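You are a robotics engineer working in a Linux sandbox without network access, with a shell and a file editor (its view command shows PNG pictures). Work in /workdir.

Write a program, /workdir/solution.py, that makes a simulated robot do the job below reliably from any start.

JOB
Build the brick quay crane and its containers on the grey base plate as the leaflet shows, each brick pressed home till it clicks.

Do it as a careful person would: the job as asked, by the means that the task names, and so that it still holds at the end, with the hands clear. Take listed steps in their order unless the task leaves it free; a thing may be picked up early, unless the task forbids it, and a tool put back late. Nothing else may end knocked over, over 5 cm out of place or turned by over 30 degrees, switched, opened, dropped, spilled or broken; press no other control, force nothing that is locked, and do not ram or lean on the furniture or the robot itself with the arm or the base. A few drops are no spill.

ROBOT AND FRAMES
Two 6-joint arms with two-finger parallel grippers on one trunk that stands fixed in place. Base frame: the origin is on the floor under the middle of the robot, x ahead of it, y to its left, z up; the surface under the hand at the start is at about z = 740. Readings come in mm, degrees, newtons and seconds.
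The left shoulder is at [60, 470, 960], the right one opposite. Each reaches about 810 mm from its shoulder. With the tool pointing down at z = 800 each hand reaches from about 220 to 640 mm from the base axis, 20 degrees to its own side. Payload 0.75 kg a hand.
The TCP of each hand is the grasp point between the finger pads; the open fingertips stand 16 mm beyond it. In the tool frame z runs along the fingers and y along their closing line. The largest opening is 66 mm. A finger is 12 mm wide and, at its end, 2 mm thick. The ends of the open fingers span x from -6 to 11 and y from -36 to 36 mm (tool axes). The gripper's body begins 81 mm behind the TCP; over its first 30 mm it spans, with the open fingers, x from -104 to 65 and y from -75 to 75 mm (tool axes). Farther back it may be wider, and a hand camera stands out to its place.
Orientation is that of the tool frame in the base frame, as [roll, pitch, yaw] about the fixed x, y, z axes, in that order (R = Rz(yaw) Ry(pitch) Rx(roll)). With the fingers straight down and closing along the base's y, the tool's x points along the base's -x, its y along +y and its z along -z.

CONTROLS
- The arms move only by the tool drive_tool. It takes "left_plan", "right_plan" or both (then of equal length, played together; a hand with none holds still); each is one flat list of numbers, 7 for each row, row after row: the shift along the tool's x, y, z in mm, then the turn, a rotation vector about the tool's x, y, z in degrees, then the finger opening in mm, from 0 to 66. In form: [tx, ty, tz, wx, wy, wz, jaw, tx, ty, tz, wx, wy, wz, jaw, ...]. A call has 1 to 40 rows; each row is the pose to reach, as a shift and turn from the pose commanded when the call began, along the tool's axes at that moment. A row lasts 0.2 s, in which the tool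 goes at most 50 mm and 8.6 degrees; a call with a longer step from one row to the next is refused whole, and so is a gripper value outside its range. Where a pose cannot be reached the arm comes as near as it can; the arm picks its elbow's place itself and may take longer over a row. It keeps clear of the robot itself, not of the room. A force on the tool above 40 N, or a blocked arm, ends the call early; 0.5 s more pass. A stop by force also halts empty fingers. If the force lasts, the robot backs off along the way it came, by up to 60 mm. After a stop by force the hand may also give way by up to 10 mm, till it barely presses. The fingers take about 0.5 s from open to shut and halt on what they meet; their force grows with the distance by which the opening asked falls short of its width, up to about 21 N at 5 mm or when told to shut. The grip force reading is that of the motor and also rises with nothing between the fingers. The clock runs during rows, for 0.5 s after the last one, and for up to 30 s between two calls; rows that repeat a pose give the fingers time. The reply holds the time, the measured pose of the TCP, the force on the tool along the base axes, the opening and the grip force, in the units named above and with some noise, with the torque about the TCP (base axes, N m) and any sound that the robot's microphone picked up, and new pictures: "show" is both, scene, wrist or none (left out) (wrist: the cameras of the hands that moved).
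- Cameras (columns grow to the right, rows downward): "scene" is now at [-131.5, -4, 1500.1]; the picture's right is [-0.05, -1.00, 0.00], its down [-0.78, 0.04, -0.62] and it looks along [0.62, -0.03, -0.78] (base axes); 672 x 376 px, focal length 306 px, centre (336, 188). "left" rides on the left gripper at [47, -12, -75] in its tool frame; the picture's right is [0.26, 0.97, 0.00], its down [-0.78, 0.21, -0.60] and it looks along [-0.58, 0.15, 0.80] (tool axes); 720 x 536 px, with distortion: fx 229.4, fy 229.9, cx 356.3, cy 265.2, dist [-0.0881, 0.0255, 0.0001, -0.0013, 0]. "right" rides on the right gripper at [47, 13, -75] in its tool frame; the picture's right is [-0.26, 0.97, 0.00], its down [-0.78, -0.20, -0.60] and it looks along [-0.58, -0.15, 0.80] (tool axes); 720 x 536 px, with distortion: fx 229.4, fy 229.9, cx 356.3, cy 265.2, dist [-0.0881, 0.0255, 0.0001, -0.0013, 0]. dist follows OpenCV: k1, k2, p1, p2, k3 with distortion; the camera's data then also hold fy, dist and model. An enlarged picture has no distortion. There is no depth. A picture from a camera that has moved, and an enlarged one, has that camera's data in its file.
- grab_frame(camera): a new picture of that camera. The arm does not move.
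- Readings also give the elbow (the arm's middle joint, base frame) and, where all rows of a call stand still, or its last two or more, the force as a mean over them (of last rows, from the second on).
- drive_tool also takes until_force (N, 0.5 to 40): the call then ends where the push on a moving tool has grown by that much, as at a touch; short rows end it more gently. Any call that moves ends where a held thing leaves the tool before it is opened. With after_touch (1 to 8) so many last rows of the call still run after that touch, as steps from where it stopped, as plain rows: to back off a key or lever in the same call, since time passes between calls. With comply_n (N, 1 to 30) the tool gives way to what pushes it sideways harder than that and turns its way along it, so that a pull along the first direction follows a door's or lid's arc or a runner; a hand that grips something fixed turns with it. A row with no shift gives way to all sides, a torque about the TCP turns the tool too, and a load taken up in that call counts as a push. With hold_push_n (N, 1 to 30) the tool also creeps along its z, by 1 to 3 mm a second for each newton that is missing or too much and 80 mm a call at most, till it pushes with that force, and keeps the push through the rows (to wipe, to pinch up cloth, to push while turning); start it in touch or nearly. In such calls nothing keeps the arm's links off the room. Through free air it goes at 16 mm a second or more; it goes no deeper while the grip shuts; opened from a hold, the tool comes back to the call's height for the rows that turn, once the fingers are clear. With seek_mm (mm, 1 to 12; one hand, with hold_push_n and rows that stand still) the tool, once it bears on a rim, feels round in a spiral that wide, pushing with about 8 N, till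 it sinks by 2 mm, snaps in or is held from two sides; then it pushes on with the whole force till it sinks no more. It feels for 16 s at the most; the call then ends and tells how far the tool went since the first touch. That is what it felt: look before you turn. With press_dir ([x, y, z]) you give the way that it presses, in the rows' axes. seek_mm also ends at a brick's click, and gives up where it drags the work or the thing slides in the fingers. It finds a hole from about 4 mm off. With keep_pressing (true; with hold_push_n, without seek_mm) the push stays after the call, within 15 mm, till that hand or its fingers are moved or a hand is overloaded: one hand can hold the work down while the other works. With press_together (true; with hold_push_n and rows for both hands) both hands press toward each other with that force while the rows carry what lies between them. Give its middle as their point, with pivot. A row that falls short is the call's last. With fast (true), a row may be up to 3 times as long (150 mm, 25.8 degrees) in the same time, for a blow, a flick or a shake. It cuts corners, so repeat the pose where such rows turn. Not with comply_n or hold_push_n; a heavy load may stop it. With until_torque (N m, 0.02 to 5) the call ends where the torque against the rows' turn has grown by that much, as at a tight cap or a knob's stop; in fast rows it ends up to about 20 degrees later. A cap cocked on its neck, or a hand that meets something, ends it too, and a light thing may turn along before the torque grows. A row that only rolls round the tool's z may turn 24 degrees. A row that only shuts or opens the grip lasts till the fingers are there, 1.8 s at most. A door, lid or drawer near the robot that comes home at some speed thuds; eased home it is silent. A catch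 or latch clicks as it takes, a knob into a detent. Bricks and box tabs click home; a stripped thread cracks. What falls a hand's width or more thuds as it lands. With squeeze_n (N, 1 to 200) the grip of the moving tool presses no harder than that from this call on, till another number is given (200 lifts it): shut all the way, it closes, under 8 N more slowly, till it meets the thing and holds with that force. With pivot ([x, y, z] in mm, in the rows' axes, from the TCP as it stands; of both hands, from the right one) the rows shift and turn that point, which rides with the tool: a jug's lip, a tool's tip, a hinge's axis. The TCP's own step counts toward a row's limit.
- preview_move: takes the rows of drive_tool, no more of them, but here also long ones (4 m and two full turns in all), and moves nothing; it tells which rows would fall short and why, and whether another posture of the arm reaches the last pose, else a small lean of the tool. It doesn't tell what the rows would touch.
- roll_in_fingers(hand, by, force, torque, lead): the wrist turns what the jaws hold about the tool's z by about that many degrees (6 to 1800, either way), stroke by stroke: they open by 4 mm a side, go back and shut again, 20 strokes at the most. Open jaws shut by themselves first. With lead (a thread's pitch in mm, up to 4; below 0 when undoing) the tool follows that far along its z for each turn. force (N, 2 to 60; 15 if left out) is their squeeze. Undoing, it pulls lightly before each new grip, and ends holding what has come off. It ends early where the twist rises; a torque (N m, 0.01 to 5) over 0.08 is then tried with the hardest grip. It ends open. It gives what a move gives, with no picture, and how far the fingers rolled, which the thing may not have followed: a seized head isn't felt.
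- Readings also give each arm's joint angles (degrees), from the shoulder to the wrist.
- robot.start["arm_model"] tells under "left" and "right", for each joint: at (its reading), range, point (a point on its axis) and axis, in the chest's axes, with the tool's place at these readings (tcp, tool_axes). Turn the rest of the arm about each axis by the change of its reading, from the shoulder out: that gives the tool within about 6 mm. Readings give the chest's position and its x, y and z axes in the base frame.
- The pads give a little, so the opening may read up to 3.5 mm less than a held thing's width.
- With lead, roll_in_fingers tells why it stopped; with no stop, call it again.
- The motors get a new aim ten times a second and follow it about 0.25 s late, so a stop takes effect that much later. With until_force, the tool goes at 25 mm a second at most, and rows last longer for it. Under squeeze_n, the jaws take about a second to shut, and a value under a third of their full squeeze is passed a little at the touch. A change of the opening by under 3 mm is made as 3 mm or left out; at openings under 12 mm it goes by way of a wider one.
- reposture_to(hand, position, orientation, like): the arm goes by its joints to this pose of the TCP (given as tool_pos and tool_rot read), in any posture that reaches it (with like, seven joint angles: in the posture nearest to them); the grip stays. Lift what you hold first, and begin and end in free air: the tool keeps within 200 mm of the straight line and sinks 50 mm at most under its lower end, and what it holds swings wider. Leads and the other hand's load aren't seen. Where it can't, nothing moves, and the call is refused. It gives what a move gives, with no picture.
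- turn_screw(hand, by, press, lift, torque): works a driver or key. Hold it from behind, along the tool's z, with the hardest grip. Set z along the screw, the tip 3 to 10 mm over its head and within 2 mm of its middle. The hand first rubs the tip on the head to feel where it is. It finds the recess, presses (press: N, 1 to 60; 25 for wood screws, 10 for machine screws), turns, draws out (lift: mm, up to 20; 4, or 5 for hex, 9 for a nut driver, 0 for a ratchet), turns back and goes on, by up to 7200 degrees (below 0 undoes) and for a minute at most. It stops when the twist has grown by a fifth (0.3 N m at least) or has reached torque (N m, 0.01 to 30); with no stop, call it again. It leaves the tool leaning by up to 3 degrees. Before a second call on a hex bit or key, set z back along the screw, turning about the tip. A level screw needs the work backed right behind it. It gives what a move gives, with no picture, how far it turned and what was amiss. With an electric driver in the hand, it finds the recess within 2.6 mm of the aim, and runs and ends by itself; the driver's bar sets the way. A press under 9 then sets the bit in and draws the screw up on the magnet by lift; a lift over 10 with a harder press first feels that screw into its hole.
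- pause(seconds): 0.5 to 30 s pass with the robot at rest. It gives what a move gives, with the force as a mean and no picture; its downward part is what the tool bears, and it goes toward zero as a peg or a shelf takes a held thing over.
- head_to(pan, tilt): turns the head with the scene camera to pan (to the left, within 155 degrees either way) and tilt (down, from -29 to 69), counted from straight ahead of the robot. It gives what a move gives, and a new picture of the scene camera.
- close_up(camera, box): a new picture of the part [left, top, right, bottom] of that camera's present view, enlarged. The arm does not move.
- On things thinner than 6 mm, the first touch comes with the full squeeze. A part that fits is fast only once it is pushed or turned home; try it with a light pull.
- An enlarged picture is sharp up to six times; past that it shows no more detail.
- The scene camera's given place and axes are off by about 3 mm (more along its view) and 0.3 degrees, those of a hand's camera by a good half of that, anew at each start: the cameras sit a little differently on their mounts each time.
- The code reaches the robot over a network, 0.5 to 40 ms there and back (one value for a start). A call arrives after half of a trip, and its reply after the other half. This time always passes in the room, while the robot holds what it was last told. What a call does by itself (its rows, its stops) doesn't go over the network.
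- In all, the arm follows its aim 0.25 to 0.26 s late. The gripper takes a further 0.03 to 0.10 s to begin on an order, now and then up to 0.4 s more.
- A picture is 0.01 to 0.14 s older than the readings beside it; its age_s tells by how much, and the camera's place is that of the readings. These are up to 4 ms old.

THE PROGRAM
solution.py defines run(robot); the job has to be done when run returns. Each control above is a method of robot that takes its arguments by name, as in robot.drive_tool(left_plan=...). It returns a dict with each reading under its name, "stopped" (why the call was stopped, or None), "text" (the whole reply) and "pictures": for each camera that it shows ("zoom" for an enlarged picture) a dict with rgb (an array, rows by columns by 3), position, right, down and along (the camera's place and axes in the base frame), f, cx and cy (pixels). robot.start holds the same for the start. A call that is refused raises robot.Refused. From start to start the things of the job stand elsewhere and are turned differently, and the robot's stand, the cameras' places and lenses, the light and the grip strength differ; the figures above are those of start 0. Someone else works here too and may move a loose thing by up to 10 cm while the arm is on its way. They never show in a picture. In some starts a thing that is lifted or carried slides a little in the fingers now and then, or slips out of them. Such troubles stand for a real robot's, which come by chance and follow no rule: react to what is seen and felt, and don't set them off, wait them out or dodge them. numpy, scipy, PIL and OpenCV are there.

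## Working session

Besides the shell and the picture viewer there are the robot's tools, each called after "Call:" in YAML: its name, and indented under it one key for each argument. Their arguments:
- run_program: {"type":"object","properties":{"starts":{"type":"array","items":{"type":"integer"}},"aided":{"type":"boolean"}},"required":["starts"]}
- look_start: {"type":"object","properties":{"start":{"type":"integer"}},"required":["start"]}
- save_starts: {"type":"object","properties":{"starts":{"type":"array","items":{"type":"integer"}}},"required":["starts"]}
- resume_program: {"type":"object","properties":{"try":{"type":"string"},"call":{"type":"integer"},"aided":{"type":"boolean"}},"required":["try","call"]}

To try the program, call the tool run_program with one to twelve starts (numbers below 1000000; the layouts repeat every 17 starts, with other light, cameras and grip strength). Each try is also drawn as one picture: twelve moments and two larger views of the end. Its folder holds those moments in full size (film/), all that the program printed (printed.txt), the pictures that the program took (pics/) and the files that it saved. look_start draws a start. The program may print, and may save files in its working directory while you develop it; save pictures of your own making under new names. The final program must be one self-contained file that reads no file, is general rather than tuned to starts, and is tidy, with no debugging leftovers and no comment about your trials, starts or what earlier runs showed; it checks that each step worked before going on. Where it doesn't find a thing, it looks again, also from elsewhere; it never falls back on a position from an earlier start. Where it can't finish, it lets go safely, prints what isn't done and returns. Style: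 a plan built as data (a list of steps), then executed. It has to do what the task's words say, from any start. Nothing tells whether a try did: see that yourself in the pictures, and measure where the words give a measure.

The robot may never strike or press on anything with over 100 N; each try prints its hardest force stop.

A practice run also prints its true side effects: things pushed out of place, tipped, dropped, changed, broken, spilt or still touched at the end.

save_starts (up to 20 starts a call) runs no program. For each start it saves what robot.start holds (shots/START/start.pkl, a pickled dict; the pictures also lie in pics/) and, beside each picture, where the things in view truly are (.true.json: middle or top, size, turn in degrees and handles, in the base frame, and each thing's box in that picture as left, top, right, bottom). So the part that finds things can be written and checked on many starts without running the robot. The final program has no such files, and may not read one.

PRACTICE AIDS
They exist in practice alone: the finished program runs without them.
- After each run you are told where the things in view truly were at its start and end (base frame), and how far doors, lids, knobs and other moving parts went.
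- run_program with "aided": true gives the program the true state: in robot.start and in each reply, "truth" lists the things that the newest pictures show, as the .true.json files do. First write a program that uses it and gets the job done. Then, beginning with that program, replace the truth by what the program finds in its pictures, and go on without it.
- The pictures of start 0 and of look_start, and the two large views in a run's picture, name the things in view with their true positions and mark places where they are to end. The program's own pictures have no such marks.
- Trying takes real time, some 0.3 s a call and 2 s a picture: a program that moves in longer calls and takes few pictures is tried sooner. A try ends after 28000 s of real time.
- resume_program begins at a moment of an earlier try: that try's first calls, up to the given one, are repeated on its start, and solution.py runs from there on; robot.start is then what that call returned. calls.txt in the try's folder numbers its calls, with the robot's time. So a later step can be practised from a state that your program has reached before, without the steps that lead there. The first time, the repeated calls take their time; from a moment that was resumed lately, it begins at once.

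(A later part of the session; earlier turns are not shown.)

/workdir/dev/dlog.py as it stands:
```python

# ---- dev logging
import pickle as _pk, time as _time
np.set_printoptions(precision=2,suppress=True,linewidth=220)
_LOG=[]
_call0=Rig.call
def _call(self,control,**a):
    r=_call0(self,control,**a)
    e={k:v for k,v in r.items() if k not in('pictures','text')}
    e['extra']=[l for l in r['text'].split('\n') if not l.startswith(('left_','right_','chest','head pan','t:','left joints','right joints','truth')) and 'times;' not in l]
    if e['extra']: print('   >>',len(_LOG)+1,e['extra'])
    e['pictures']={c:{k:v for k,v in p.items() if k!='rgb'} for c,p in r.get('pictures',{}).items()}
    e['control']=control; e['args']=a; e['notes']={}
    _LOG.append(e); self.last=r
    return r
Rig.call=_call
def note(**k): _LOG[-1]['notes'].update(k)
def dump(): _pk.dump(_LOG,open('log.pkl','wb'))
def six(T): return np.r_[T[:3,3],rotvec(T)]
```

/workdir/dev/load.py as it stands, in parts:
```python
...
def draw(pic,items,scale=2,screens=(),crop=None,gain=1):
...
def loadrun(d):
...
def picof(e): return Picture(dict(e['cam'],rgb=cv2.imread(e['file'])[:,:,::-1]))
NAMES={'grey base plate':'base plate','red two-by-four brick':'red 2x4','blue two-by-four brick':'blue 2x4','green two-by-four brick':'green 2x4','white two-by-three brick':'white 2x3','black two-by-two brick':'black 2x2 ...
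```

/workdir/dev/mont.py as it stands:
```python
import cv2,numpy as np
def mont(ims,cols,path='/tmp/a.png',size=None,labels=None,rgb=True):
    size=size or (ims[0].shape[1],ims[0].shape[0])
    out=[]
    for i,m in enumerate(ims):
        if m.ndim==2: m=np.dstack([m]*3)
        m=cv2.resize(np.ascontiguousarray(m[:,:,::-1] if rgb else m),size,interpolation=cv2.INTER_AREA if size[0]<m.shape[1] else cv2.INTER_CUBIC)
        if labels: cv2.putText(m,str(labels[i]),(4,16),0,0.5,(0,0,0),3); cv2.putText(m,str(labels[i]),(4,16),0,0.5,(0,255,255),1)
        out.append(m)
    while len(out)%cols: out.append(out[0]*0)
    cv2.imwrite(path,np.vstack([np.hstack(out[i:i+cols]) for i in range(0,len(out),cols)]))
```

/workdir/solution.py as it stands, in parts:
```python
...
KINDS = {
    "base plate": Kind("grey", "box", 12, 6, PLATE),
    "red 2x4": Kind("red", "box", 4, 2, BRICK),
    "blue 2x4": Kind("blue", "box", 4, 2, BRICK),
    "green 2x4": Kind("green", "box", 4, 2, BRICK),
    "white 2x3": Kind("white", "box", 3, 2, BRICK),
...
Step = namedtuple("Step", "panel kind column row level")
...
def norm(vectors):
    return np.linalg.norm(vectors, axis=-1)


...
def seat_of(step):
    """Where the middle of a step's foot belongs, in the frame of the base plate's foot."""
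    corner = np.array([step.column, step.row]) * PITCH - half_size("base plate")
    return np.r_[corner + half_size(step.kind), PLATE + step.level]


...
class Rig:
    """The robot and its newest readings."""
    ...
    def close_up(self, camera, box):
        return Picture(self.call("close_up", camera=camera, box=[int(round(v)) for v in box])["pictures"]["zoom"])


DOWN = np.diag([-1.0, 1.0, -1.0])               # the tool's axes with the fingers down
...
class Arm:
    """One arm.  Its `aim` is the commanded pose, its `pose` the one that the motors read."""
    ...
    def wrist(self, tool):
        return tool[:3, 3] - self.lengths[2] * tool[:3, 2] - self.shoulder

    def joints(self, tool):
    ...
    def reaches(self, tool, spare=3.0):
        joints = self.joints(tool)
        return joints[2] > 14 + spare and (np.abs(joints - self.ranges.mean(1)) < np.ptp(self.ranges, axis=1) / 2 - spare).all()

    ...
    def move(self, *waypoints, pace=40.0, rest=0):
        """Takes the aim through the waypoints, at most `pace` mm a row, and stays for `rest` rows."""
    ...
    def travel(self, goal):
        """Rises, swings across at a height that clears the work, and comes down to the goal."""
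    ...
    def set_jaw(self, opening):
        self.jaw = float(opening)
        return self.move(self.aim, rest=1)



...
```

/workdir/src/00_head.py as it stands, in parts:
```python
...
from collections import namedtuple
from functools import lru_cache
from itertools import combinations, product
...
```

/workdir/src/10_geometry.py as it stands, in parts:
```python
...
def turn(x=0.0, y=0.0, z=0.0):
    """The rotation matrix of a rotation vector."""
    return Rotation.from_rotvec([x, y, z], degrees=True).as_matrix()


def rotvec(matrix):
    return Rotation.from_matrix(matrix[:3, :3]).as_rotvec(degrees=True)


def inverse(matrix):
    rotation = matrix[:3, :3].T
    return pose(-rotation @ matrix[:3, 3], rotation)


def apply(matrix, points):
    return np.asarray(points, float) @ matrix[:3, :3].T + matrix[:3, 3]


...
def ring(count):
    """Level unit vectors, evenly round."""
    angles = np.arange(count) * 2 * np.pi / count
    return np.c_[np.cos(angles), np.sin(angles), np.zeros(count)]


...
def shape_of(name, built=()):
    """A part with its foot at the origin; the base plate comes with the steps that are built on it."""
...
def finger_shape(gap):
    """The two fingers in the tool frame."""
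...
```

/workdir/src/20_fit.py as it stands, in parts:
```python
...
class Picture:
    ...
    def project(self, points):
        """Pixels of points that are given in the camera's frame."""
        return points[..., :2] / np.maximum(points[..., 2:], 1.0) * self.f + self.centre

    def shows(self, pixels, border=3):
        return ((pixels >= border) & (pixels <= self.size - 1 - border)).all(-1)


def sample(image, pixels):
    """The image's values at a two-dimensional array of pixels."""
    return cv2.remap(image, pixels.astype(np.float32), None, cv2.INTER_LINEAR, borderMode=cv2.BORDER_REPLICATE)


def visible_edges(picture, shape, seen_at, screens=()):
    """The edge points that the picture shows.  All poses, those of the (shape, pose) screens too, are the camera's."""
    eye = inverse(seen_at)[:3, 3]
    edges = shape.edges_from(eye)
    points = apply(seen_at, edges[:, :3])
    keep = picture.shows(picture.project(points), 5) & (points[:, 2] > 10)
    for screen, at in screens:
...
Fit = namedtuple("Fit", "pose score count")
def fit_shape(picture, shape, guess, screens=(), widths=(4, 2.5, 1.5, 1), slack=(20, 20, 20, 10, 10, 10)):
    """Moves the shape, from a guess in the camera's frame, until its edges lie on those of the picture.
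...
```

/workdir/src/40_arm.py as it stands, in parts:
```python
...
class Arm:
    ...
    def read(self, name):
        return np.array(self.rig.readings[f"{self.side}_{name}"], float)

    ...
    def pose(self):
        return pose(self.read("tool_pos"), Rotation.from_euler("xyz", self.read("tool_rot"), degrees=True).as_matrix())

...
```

```bash
cd /workdir && cat >> dev/load.py <<'EOF'
def truepose(t): return pose([*t['centre'][:2],t['foot_top_z'][0]],turn(z=t['yaw']))
EOF
python3 -c "
exec(open('dev/load.py').read())
L=loadrun('009_start2')
ims=[];lab=[]
for e in L:
    if 'hand' in e['notes']:
        p=picof(e); t=e['notes']['thing']
        ims.append(draw(p,[(shape_of(NAMES[t['name']]),inverse(p.pose)@truepose(t))],1)); lab.append(e['notes']['hand']+' '+t['name'])
print(ims[0].shape)
mont(ims[:16],4,size=(480,357),labels=lab)
"
```

```text
(540, 720, 3)
```

View /tmp/a.png

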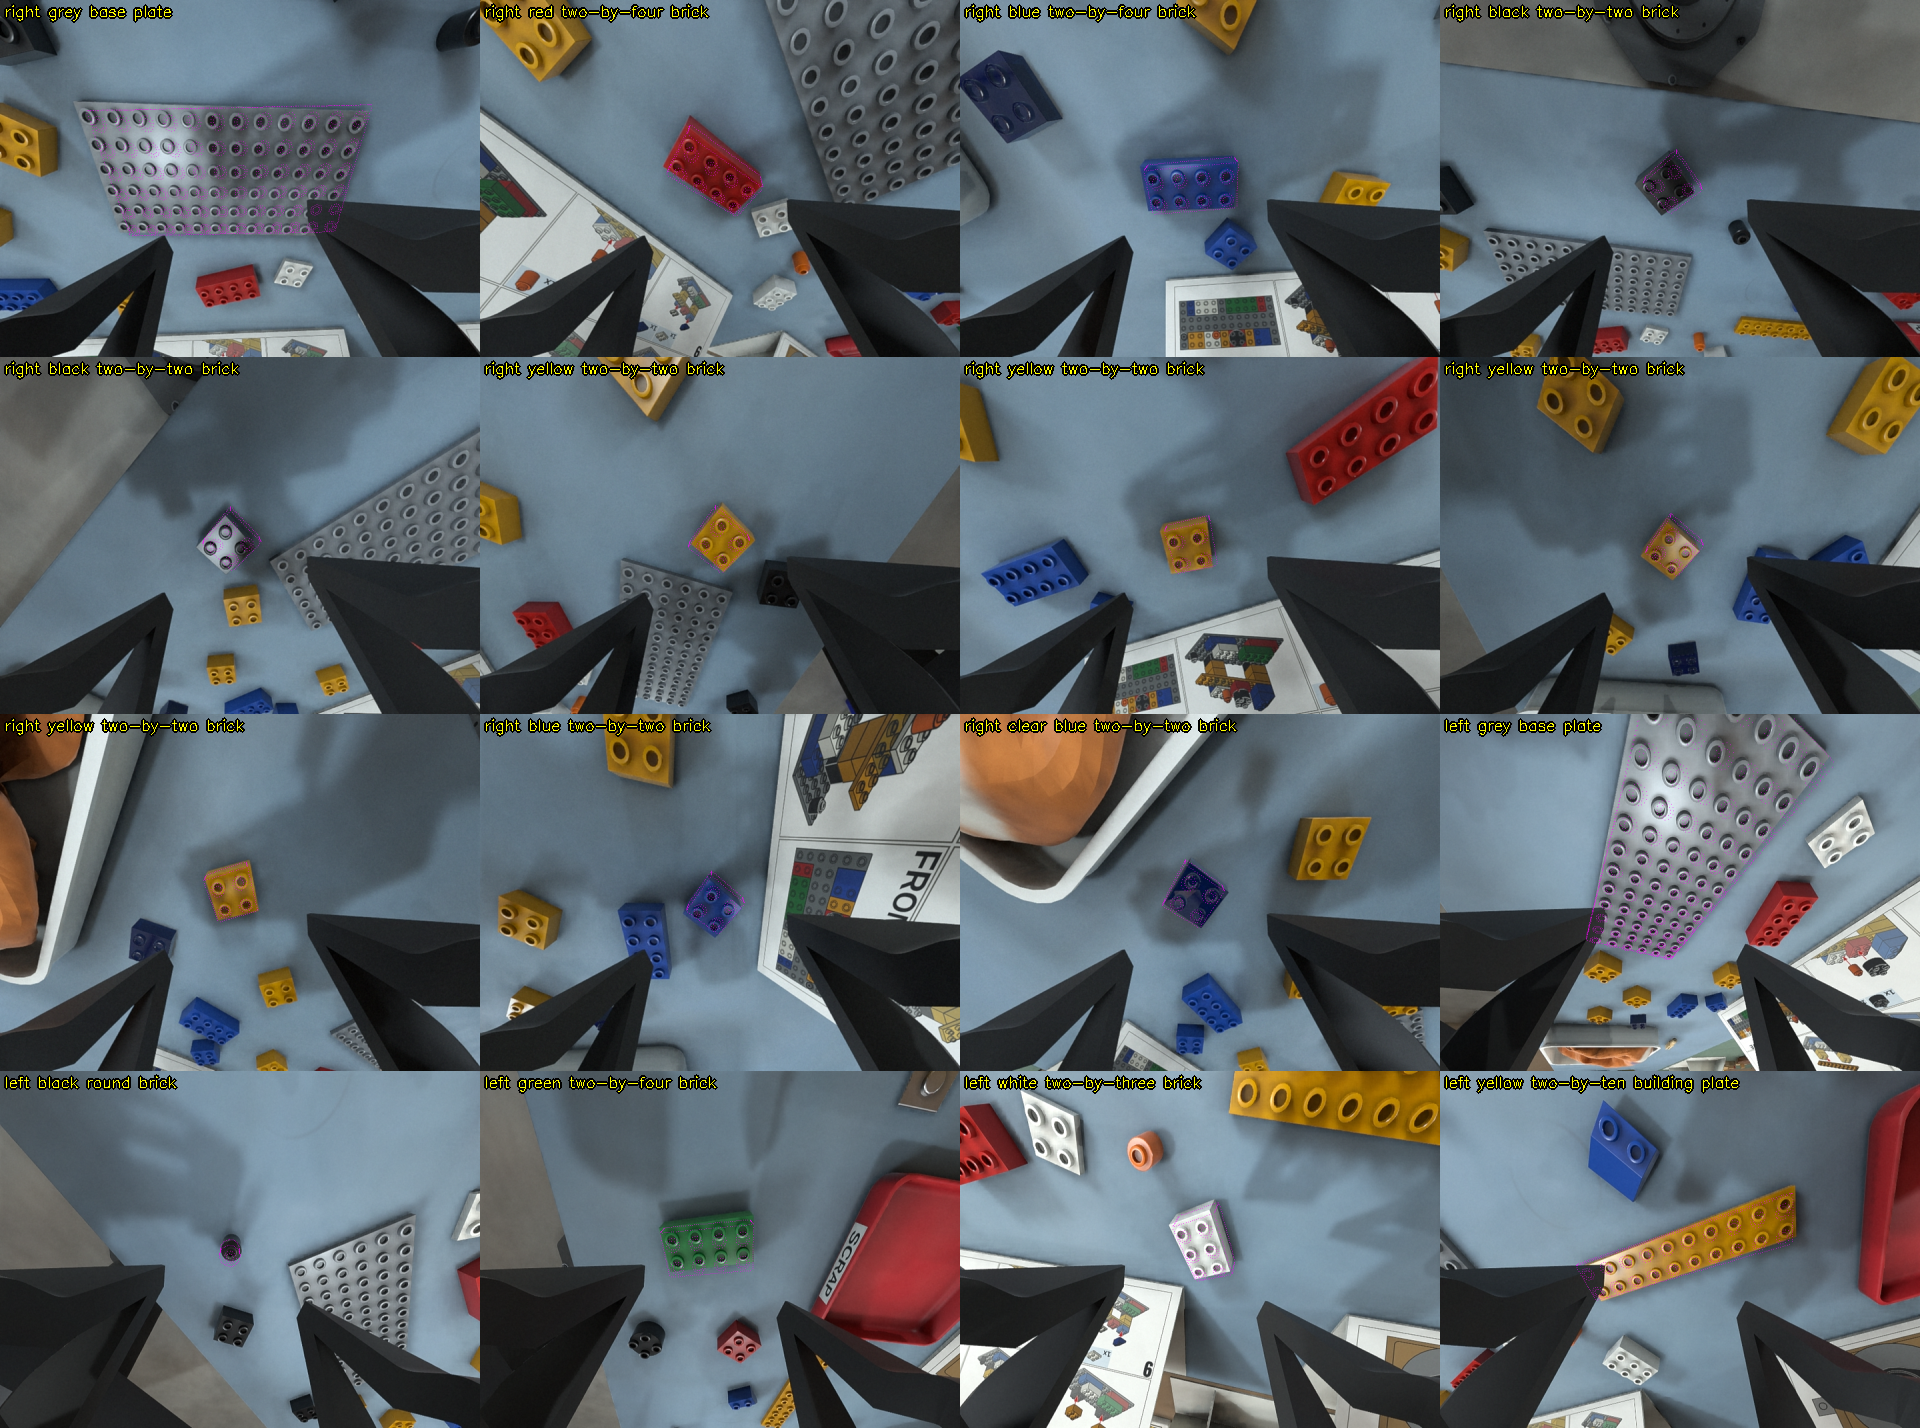

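```bash
cd /workdir && python3 - <<'EOF'
s=open('src/20_fit.py').read()
s=s.replace('''    def shows(self, pixels, border=3):
        return ((pixels >= border) & (pixels <= self.size - 1 - border)).all(-1)
''','''    def shows(self, pixels, border=3):
        return ((pixels >= border) & (pixels <= self.size - 1 - border)).all(-1)

    @cached_property
    def edge_maps(self):
        """For eight directions, at half size: how surely an edge runs across that direction near each pixel."""
        across, down = (cv2.Sobel(self.tone, -1, *order, scale=1 / 8) for order in ((1, 0), (0, 1)))
        xx, xy, yy = (across ** 2).mean(2), (across * down).mean(2), (down ** 2).mean(2)
        maps = []
        for x, y, _ in ring(16)[:8]:
            power = np.maximum((x * x - y * y) * (xx - yy) + 4 * x * y * xy, 0)
            sure = cv2.dilate((power / (xx + yy + 0.025 ** 2)).astype(np.float32) ** 2, np.ones((3, 3)))
            maps.append(cv2.GaussianBlur(sure, (0, 0), 1.0)[::2, ::2])
        return np.array(maps)
''')
s=s.rstrip()+'''


def search_shape(picture, shape, guesses, reach, screens=(), keep=3):
    """Slides each guess over the picture by up to `reach` pixels; gives the best places as fits, best first."""
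    half = int(reach / 2) + 1
    maps = np.pad(picture.edge_maps, ((0, 0), (half, half + 1), (half, half + 1)))
    windows = np.lib.stride_tricks.sliding_window_view(maps, (2 * half + 1,) * 2, axis=(1, 2))
    found = []
    for guess in guesses:
        edges = visible_edges(picture, shape, guess, screens)
        if len(edges) < 20:
            continue
        edges = edges[::len(edges) // 400 * 2 + 1]
        points = apply(guess, edges[:, :3])
        pixels = picture.project(points)
        along = picture.project(points + 0.1 * edges[:, 3:6] @ guess[:3, :3].T) - pixels
        directions = np.round(np.arctan2(along[:, 0], -along[:, 1]) * 8 / np.pi).astype(int) % 8
        columns, rows = np.round(pixels / 2).astype(int).T
        scores = windows[directions, rows, columns].mean(0)
        peaks = np.argwhere(scores == cv2.dilate(scores, np.ones((7, 7))))
        for peak in peaks[np.argsort(-scores[tuple(peaks.T)])[:keep]]:
            shift = (peak[::-1] - half) * 2 * np.median(points[:, 2]) / picture.f
            found.append(Fit(pose([*shift, 0]) @ guess, scores[tuple(peak)], len(edges)))
    return sorted(found, key=lambda fit: -fit.score)[:keep]


'''
open('src/20_fit.py','w').write(s)
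h=open('src/00_head.py').read().replace('from functools import lru_cache','from functools import cached_property, lru_cache'); open('src/00_head.py','w').write(h)
EOF
cat > dev/t3.py <<'EOF'
exec(open('/workdir/dev/load.py').read())
ims=[];lab=[]
for s in (2,4,10):
    L=loadrun('009_start%d'%s)
    for e in L:
        if 'hand' in e['notes']:
            n=e['notes']; p=picof(e); t=n['thing']; name=NAMES[t['name']]; sh=shape_of(name)
            scr=[(finger_shape(66),inverse(p.pose)@n['tool'])]
            G=inverse(p.pose)@truepose(t); t0=time.time()
            c=search_shape(p,sh,[G@pose([0,0,dz],turn(z=a)) for a in (-5,0,5) for dz in (-6,0,6)],50,scr)
            t1=time.time()
            fs=[fit_shape(p,sh,k.pose,scr,slack=(20,20,20,4,4,10)) for k in c]; f=max(fs,key=lambda f:f.score)
            W=p.pose@f.pose
            print(s,n['hand'],'%-14s'%name,np.array([k.score for k in c]),np.array([k.score for k in fs]),'dpos',W[:3,3]-truepose(t)[:3,3],'drot',rotvec(W@inverse(truepose(t))),'%.2f %.2f'%(t1-t0,time.time()-t1))
            ims.append(draw(p,[(sh,f.pose)],3,scr,crop=1.3)); lab.append('%d %s %.2f'%(s,name,f.score))
mont(ims,9,size=(220,220),labels=lab)
EOF
python3 dev/t3.py
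```

```text
2 right base plate     [0.51 0.49 0.48] [0.71 0.76 0.76] dpos [-1.41 -5.07  3.81] drot [-0.09  1.83 -2.46] 0.16 0.30
2 right red 2x4        [0.75 0.71 0.71] [0.8  0.8  0.81] dpos [-2.71 -3.82  0.64] drot [ 1.03  2.55 -2.07] 0.11 0.07
2 right blue 2x4       [0.71 0.7  0.68] [0.74 0.74 0.74] dpos [-3.16 -1.34  2.87] drot [ 0.8   2.05 -2.24] 0.10 0.06
2 right black 2x2      [0.72 0.71 0.7 ] [0.64 0.64 0.64] dpos [ 1.62 -7.51  1.19] drot [-4.34 -1.01 -3.32] 0.10 0.05
2 right black 2x2      [0.78 0.77 0.77] [0.57 0.57 0.56] dpos [ 1.02 -7.64  0.7 ] drot [-6.71 -5.9  -2.41] 0.09 0.04
2 right yellow 2x2     [0.8  0.79 0.79] [0.69 0.69 0.69] dpos [-2.99 -2.94  0.25] drot [-1.49  1.86 -2.27] 0.09 0.04
2 right yellow 2x2     [0.74 0.73 0.73] [0.72 0.72 0.72] dpos [-2.17 -2.4   3.05] drot [ 0.73  1.9  -2.67] 0.09 0.04
2 right yellow 2x2     [0.76 0.76 0.74] [0.76 0.76 0.76] dpos [-3.51 -2.29  3.26] drot [ 0.76  1.57 -2.39] 0.11 0.05
2 right yellow 2x2     [0.79 0.79 0.79] [0.76 0.76 0.76] dpos [-2.77 -0.44  2.97] drot [-0.15  1.89 -2.6 ] 0.09 0.05
2 right blue 2x2       [0.68 0.66 0.66] [0.71 0.72 0.72] dpos [-2.86 -1.52  2.43] drot [ 1.39  1.68 -1.68] 0.11 0.05
2 right clear 2x2      [0.74 0.73 0.72] [0.59 0.61 0.61] dpos [-3.19  0.73  3.26] drot [ 2.77  2.66 -1.74] 0.10 0.05
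2 left base plate     [0.56 0.52 0.52] [0.75 0.75 0.4 ] dpos [-1.64 -0.77 -1.84] drot [ 0.25 -0.04  1.75] 0.15 0.26
2 left black bollard  [0.86 0.85 0.85] [0.75 0.75 0.75] dpos [ 2.45  2.2  -5.44] drot [ 1.66 -1.43  5.  ] 0.10 0.05
2 left green 2x4      [0.7  0.67 0.67] [0.79 0.79 0.79] dpos [-0.58  4.89 -1.19] drot [ 1.84 -0.81  2.18] 0.10 0.06
2 left white 2x3      [0.78 0.78 0.76] [0.85 0.85 0.85] dpos [-1.01 -2.34 -0.9 ] drot [ 0.53 -0.72  1.74] 0.11 0.06
2 left yellow beam    [0.67 0.66 0.62] [0.72 0.72 0.72] dpos [-0.56  1.66 -0.86] drot [ 1.46 -1.    2.66] 0.12 0.12
2 left red 2x2        [0.81 0.8  0.78] [0.82 0.82 0.82] dpos [ 0.26  2.   -1.46] drot [ 1.92 -0.92  2.34] 0.09 0.05
4 right base plate     [0.56 0.55 0.49] [0.84 0.84 0.75] dpos [ 5.38 -5.66 -0.47] drot [-2.92 -1.44  2.66] 0.16 0.27
4 right red 2x4        [0.79 0.75 0.75] [0.77 0.71 0.77] dpos [ 3.02 -5.21 -0.24] drot [-2.94 -0.45  2.63] 0.10 0.07
4 right blue 2x4       [0.77 0.7  0.66] [0.82 0.82 0.82] dpos [ 6.32 -4.83 -1.7 ] drot [-2.52 -1.74  3.61] 0.10 0.06
4 right black 2x2      [0.82 0.82 0.76] [0.81 0.81 0.81] dpos [ 5.83 -5.   -1.27] drot [-2.86 -1.69  3.75] 0.10 0.04
4 right black 2x2      [0.84 0.81 0.79] [0.81 0.81 0.78] dpos [ 4.79 -5.1  -0.57] drot [-2.56 -0.66  4.16] 0.09 0.03
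4 right yellow 2x2     [0.84 0.83 0.8 ] [0.78 0.79 0.78] dpos [ 2.49 -6.31 -0.18] drot [-3.22 -0.66  3.23] 0.10 0.04
4 right yellow 2x2     [0.83 0.81 0.77] [0.73 0.73 0.72] dpos [ 8.22 -3.9  -5.16] drot [-3.08 -2.83  3.6 ] 0.09 0.04
4 right yellow 2x2     [0.8  0.78 0.78] [0.79 0.56 0.8 ] dpos [ 0.17 -4.36  0.04] drot [-3.45  0.89  3.72] 0.11 0.05
4 right blue 2x2       [0.74 0.7  0.7 ] [0.75 0.75 0.75] dpos [ 2.03 -6.33 -0.49] drot [-2.91  1.12  3.56] 0.11 0.05
4 right clear 2x2      [0.76 0.74 0.72] [0.61 0.61 0.61] dpos [ 0.57 -6.1   0.1 ] drot [-2.26  0.87  3.12] 0.10 0.05
4 left base plate     [0.5  0.49 0.46] [0.66 0.68 0.18] dpos [-6.97 -9.26  0.92] drot [ 0.41 -2.58 -1.64] 0.14 0.27
4 left black bollard  [0.82 0.81 0.81] [0.83 0.83 0.82] dpos [ 1.95 -6.7  -4.77] drot [ 2.09 -1.73  5.01] 0.08 0.04
4 left green 2x4      [0.73 0.73 0.72] [0.83 0.83 0.83] dpos [ 2.04 -7.   -2.55] drot [ 0.1  -1.55 -2.65] 0.09 0.06
4 left white 2x3      [0.77 0.76 0.7 ] [0.77 0.77 0.77] dpos [ 0.19 -4.73 -1.91] drot [ 0.61 -2.46 -1.41] 0.08 0.05
4 left yellow 2x2     [0.81 0.8  0.79] [0.77 0.77 0.77] dpos [-2.24 -8.66 -0.45] drot [ 1.22 -3.06 -2.21] 0.09 0.04
4 left yellow beam    [0.8  0.75 0.71] [0.82 0.82 0.82] dpos [ 3.16 -5.02 -2.28] drot [ 1.28 -0.93 -1.32] 0.10 0.10
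4 left red 2x2        [0.78 0.77 0.75] [0.83 0.83 0.83] dpos [ 1.28 -5.92 -3.05] drot [ 0.7  -2.06 -2.01] 0.15 0.04
10 right base plate     [0.5  0.5  0.45] [0.77 0.77 0.36] dpos [ 4.56 -5.34 -2.45] drot [-1.67 -0.88  1.28] 0.29 0.61
10 right blue 2x4       [0.71 0.71 0.68] [0.8 0.8 0.8] dpos [ 2.5  -6.56 -0.89] drot [-1.68 -0.26  2.28] 0.23 0.12
10 right black 2x2      [0.7  0.69 0.68] [0.58 0.59 0.58] dpos [ 2.78 -4.63 -0.91] drot [ 1.68 -0.22  2.91] 0.10 0.05
10 right yellow 2x2     [0.74 0.73 0.72] [0.78 0.78 0.77] dpos [-0.01 -5.77  0.03] drot [-1.49  0.5   2.19] 0.12 0.05
10 right yellow 2x2     [0.85 0.84 0.82] [0.7 0.7 0.7] dpos [ 3.12 -5.05 -5.14] drot [-1.69 -0.38  2.42] 0.11 0.04
10 right yellow 2x2     [0.85 0.83 0.82] [0.7 0.7 0.7] dpos [ 2.03 -7.01 -1.25] drot [-1.43 -0.27  1.51] 0.10 0.04
10 right yellow 2x2     [0.78 0.78 0.77] [0.65 0.68 0.68] dpos [ 2.37 -2.84 -8.14] drot [2.75 5.23 1.97] 0.09 0.04
10 right blue 2x2       [0.77 0.74 0.74] [0.84 0.84 0.84] dpos [ 1.12 -5.08 -2.02] drot [-1.9  -0.6   1.44] 0.10 0.04
10 right clear 2x2      [0.76 0.75 0.74] [0.65 0.65 0.65] dpos [ 2.03 -3.12 -3.48] drot [-3.32  0.02  1.07] 0.20 0.10
10 left base plate     [0.71 0.67 0.64] [0.75 0.75 0.75] dpos [0.53 3.32 0.52] drot [-0.17  0.86  1.03] 0.15 0.30
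10 left red 2x4        [0.82 0.79 0.79] [0.78 0.78 0.78] dpos [ 0.18  2.86 -0.74] drot [-0.8   0.54  1.38] 0.10 0.06
10 left black bollard  [0.83 0.83 0.82] [0.79 0.78 0.78] dpos [ 3.    1.   -3.35] drot [-0.37  2.56 -4.69] 0.10 0.04
10 left black 2x2      [0.79 0.79 0.77] [0.71 0.71 0.71] dpos [0.38 2.49 0.04] drot [0.68 1.42 1.4 ] 0.11 0.04
10 left green 2x4      [0.76 0.73 0.72] [0.84 0.84 0.84] dpos [-2.2   0.89  0.65] drot [-0.33  0.61  2.02] 0.10 0.06
10 left white 2x3      [0.81 0.8  0.78] [0.92 0.92 0.92] dpos [-1.78  0.74  1.7 ] drot [-0.14  0.57  1.42] 0.11 0.05
10 left yellow beam    [0.65 0.64 0.62] [0.84 0.85 0.85] dpos [0.22 1.56 1.72] drot [0.06 0.74 2.04] 0.11 0.12
10 left red 2x2        [0.82 0.8  0.79] [0.82 0.82 0.82] dpos [-0.22  1.75 -0.26] drot [-0.47  0.81  1.24] 0.10 0.04
```

View /tmp/a.png

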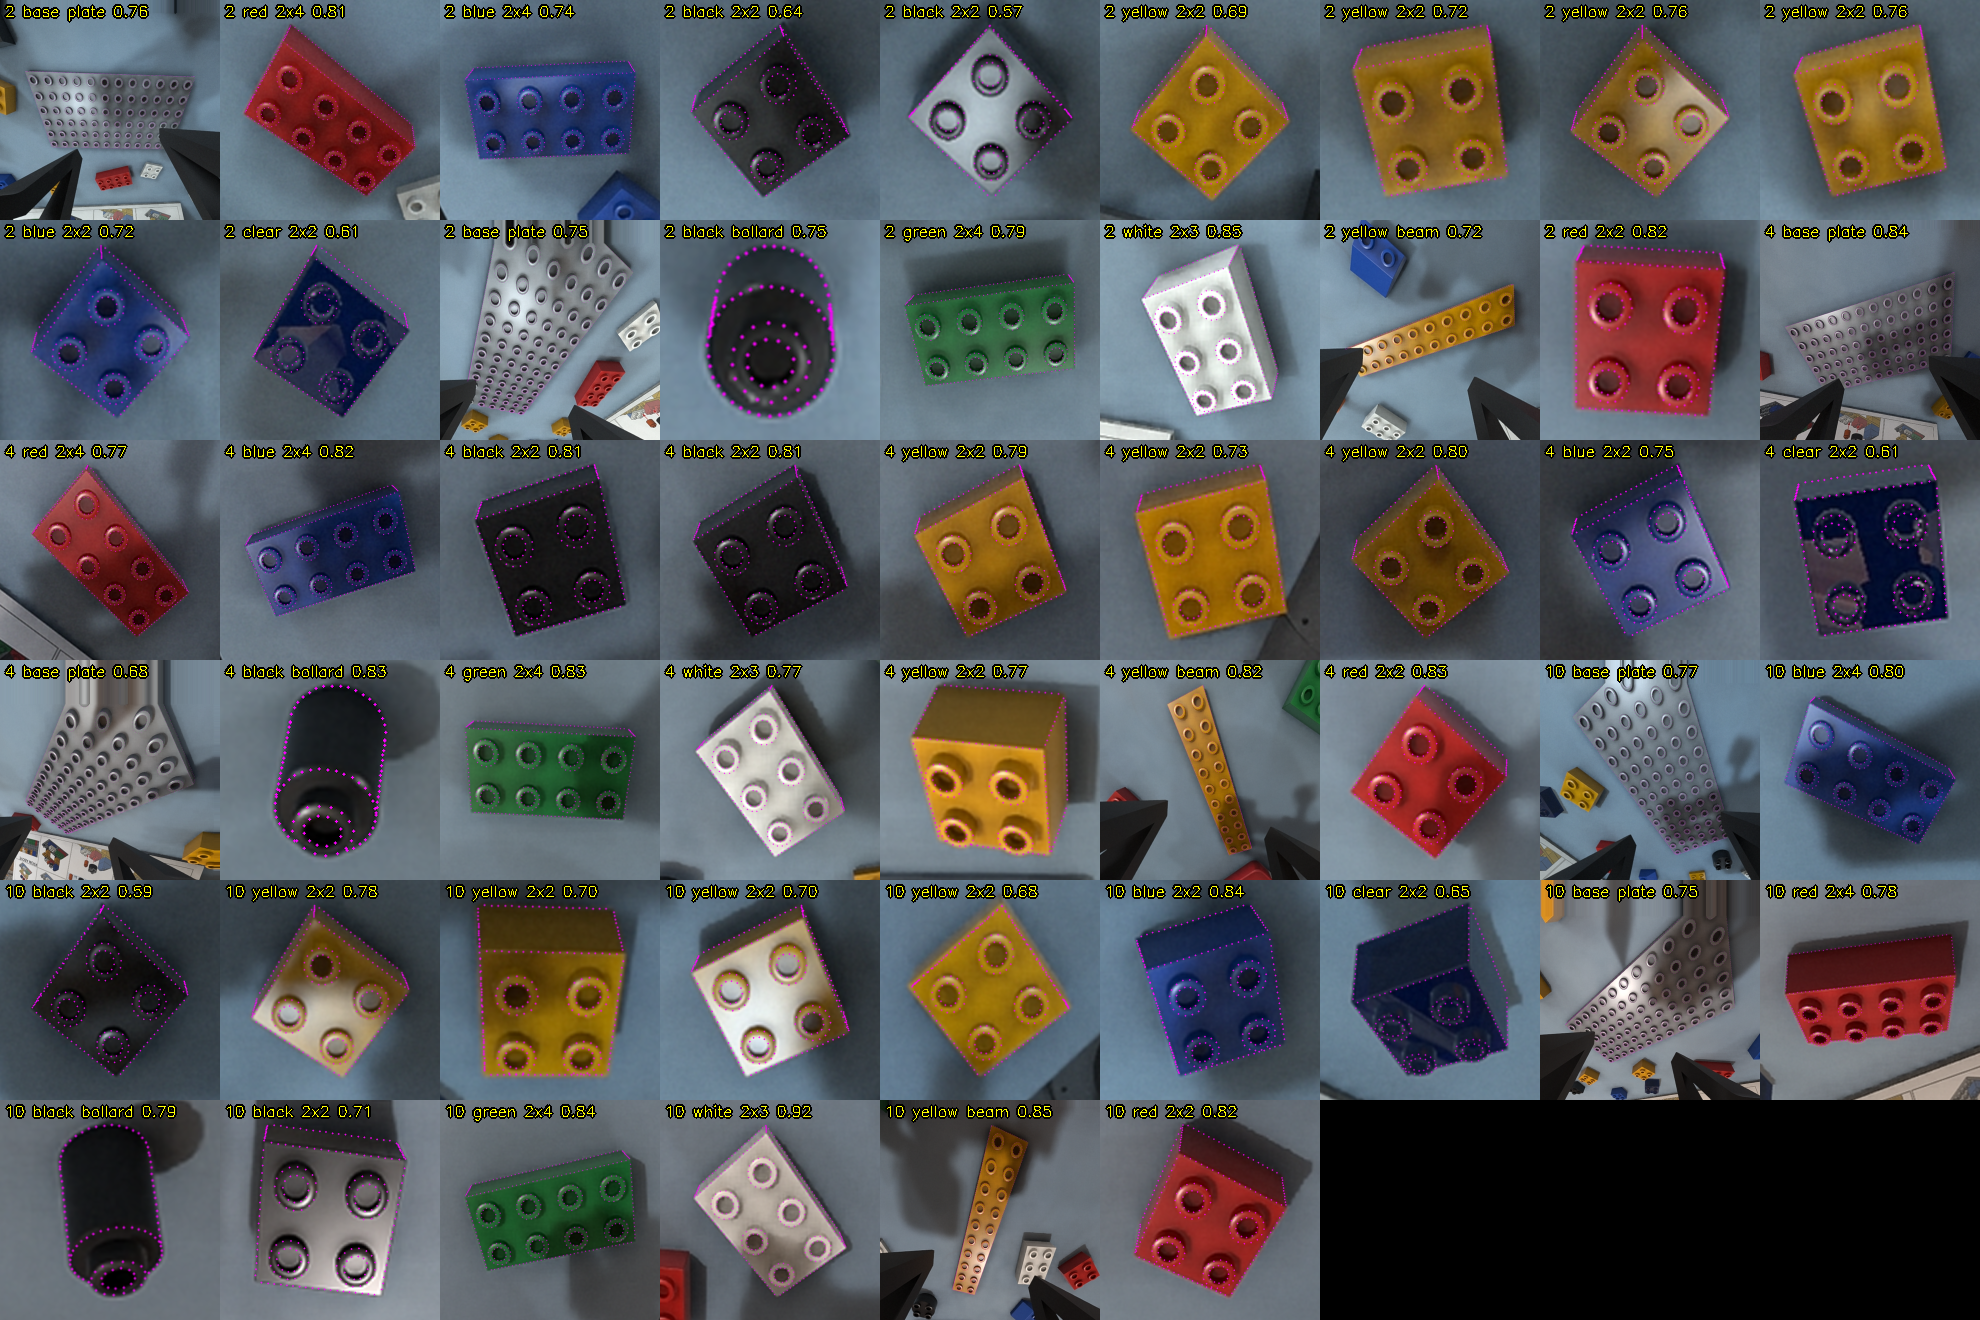

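```bash
cd /workdir && cat > dev/xcommon.py <<'EOF'
NAMES={'grey base plate':'base plate','red two-by-four brick':'red 2x4','blue two-by-four brick':'blue 2x4','green two-by-four brick':'green 2x4','white two-by-three brick':'white 2x3','black two-by-two brick':'black 2x2','yellow two-by-two brick':'yellow 2x2','blue two-by-two brick':'blue 2x2','red two-by-two brick':'red 2x2','clear blue two-by-two brick':'clear 2x2','yellow two-by-ten building plate':'yellow beam','black round brick':'black bollard','blue two-by-two sloped brick':'blue slope'}
def truepose(t): return pose([*t['centre'][:2],t['foot_top_z'][0]],turn(z=t['yaw']))
WIDE=[120,0,600,357]
def find(p,sh,W,scr,reach=50,slack=(20,20,20,4,4,10)):
    G=inverse(p.pose)@W
    c=search_shape(p,sh,[G@pose([0,0,dz],turn(z=a)) for a in (-4,0,4) for dz in (-4,0,4)],reach,scr)
    f=max([fit_shape(p,sh,k.pose,scr,slack=slack) for k in c],key=lambda f:f.score)
    return p.pose@f.pose,f.score
def up(T,d): return pose([0,0,d])@T
def xpick(rig,arm,name,W,want,zg=21):
    sym=range(0,360,90 if KINDS[name].length==KINDS[name].width else 180)
    g=pose([2.7,0,zg],DOWN)
    opts=[W@pose(rotation=turn(z=a)) for a in sym]
    opts=[o for o in opts if arm.reaches(o@g)]
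    W=min(opts,key=lambda o:abs(arm.joints(o@g)[5]-want))
    arm.jaw=56; arm.travel(up(W@g,60))
    for h in (25,0):
        p=rig.close_up(arm.side,WIDE); W,s=find(p,shape_of(name),W,[(finger_shape(56),inverse(p.pose)@arm.pose)]); note(what='pick',name=name,W=W,tool=arm.pose,gap=arm.gap)
        lag=inverse(arm.pose)@arm.aim
        arm.move(up(W@g,h)@lag,pace=8,rest=1)
    arm.set_jaw(0); held=inverse(arm.pose)@W
    print('picked',name,'gap',arm.gap,six(inverse(held)@pose(rotation=DOWN)))
    arm.move(up(arm.aim,70),pace=15)
    return held
EOF
cat > dev/e6.py <<'EOF'
def run(robot):
    rig=Rig(robot); arm=Arm(rig,'right')
    T=robot.start['truth']; rng=np.random.default_rng(1)
    try:
        P=truepose([t for t in T if 'base' in t['name']][0])
        if (P[:3,0]@(P[:3,3]-arm.shoulder))<0: P=P@pose(rotation=turn(z=180))
        B=sorted([t for t in T if 'two-by-two' in t['name'] and 'slop' not in t['name'] or 'by-four' in t['name']],key=lambda t:norm(t['centre']-arm.shoulder))
        built=()
        for t,(c,r),offs in zip(B,[(0,0),(0,4),(4,2)],[(1.5,1.0,.5,0),(1.0,0.5,0,0),(0,0,0)]):
            name=NAMES[t['name']]; step=Step(0,name,c,r,0); S=pose(seat_of(step),turn(z=180))
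            if not arm.reaches(P@S@pose([0,0,21],DOWN)): S=pose(seat_of(step))
            held=xpick(rig,arm,name,truepose(t),arm.joints(P@S@pose([0,0,21],DOWN))[5])
            def look(tag,search=False):
                nonlocal held,P
                tool=arm.pose; F=arm.read('wrist_force'); Tq=arm.read('wrist_torque')
                p=rig.close_up('right',WIDE); C=inverse(p.pose); fs=(finger_shape(31),C@tool)
                if search: W,s1=find(p,shape_of(name),tool@held,[fs],20)
                else: f=fit_shape(p,shape_of(name),C@tool@held,[fs]); W,s1=p.pose@f.pose,f.score
                held=inverse(tool)@W; scr=[fs,(shape_of(name),C@W)]
                if search: P,s2=find(p,shape_of('base plate',built),P,scr,30)
                else: f=fit_shape(p,shape_of('base plate',built),C@P,scr); P,s2=p.pose@f.pose,f.score
                rel=six(inverse(P@S)@W); note(what='place',name=name,W=W,P=P,built=[tuple(b) for b in built],tool=tool,S=S,tag=tag)
                print('%-8s rel'%tag,rel,'held',six(inverse(held)@pose(rotation=DOWN)),'P',P[:3,3],'F',F,'%.2f %.2f'%(s1,s2))
                return rel
            arm.travel(up(P@S@inverse(held),45)); look('hover',True)
            lag=inverse(arm.pose)@arm.aim
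            done=False
            for off in offs:
                a=rng.uniform(0,6.28); o=np.array([off*np.cos(a),off*np.sin(a)]); print('offset',o,'reach',norm(arm.wrist(arm.pose)[:2]))
                for k in range(4):
                    goal=P@S@pose([*o,7.5 if k else 10])@inverse(held)@lag
                    q=arm.joints(up(goal,35))+[0.6,0,0,1.5,0,2]
                    arm.move(arm.tool(q),pace=15); arm.move(goal,pace=7,rest=1)
                    lag=inverse(arm.pose)@arm.aim; rel=look('desc')
                    if k and norm(rel[:2]-o)<0.3: break
                base=arm.aim; d=0
                for st in [2,2,2,3,4,6,8,8,8,8,8]:
                    d+=st
                    try: r=arm.move(pose(-d*P[:3,2])@base,pace=2,rest=2)
                    except Trouble as e: print(e); look('stop'); break
                    rel=look('d=%d'%d)
                    if 'click' in r['text']: print(r['text'][-300:],[k for k in r if 'left' not in k and 'right' not in k]); done=True; break
                if done: break
                arm.move(up(base,35),pace=10); look('back')
            arm.move(up(arm.pose,3),pace=8); arm.set_jaw(45); arm.move(up(arm.aim,70),pace=10)
            if done: built+=(step,)
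            else: break
    finally: dump()
EOF
cat > dev/mk.sh <<'EOF'
#!/bin/bash
# dev/mk.sh extra files... -> solution.py
cd /workdir; cat src/*.py "$@" > solution.py; python3 -m py_compile solution.py && echo ok
EOF
chmod +x dev/mk.sh; dev/mk.sh dev/dlog.py dev/xcommon.py dev/e6.py
python3 - <<'EOF'
import pickle,numpy as np
for s in range(17):
    import json,glob
    T=json.load(open(glob.glob(f'/workdir/shots/{s}/pics/*scene.true.json')[0]))
    T=T if isinstance(T,list) else T['things']
    p=[t for t in T if 'base' in t['name']][0]; print(s,p['centre'],p['yaw'],round(np.hypot(p['centre'][0]-60,p['centre'][1]+470)))
EOF
```

```text
ok
0 [414.0, -85.0, 745.0] 83.0 523
1 [401.0, -73.0, 745.0] 90.0 523
2 [418.0, -75.0, 745.0] 86.0 533
3 [405.0, -143.0, 745.0] 90.0 475
4 [511.0, -122.0, 745.0] -58.0 570
5 [401.0, -73.0, 745.0] 90.0 523
6 [344.0, -135.0, 745.0] 102.0 439
7 [386.0, -108.0, 745.0] -173.0 487
8 [447.0, -117.0, 745.0] 91.0 524
9 [400.0, -276.0, 745.0] 93.0 391
10 [453.0, -17.0, 745.0] 95.0 600
11 [401.0, -273.0, 745.0] 90.0 394
12 [395.0, -67.0, 745.0] 86.0 524
13 [387.0, -90.0, 745.0] 86.0 501
14 [446.0, -224.0, 745.0] 92.0 458
15 [401.0, -173.0, 745.0] 90.0 452
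16 [396.0, -131.0, 745.0] -91.0 477
```

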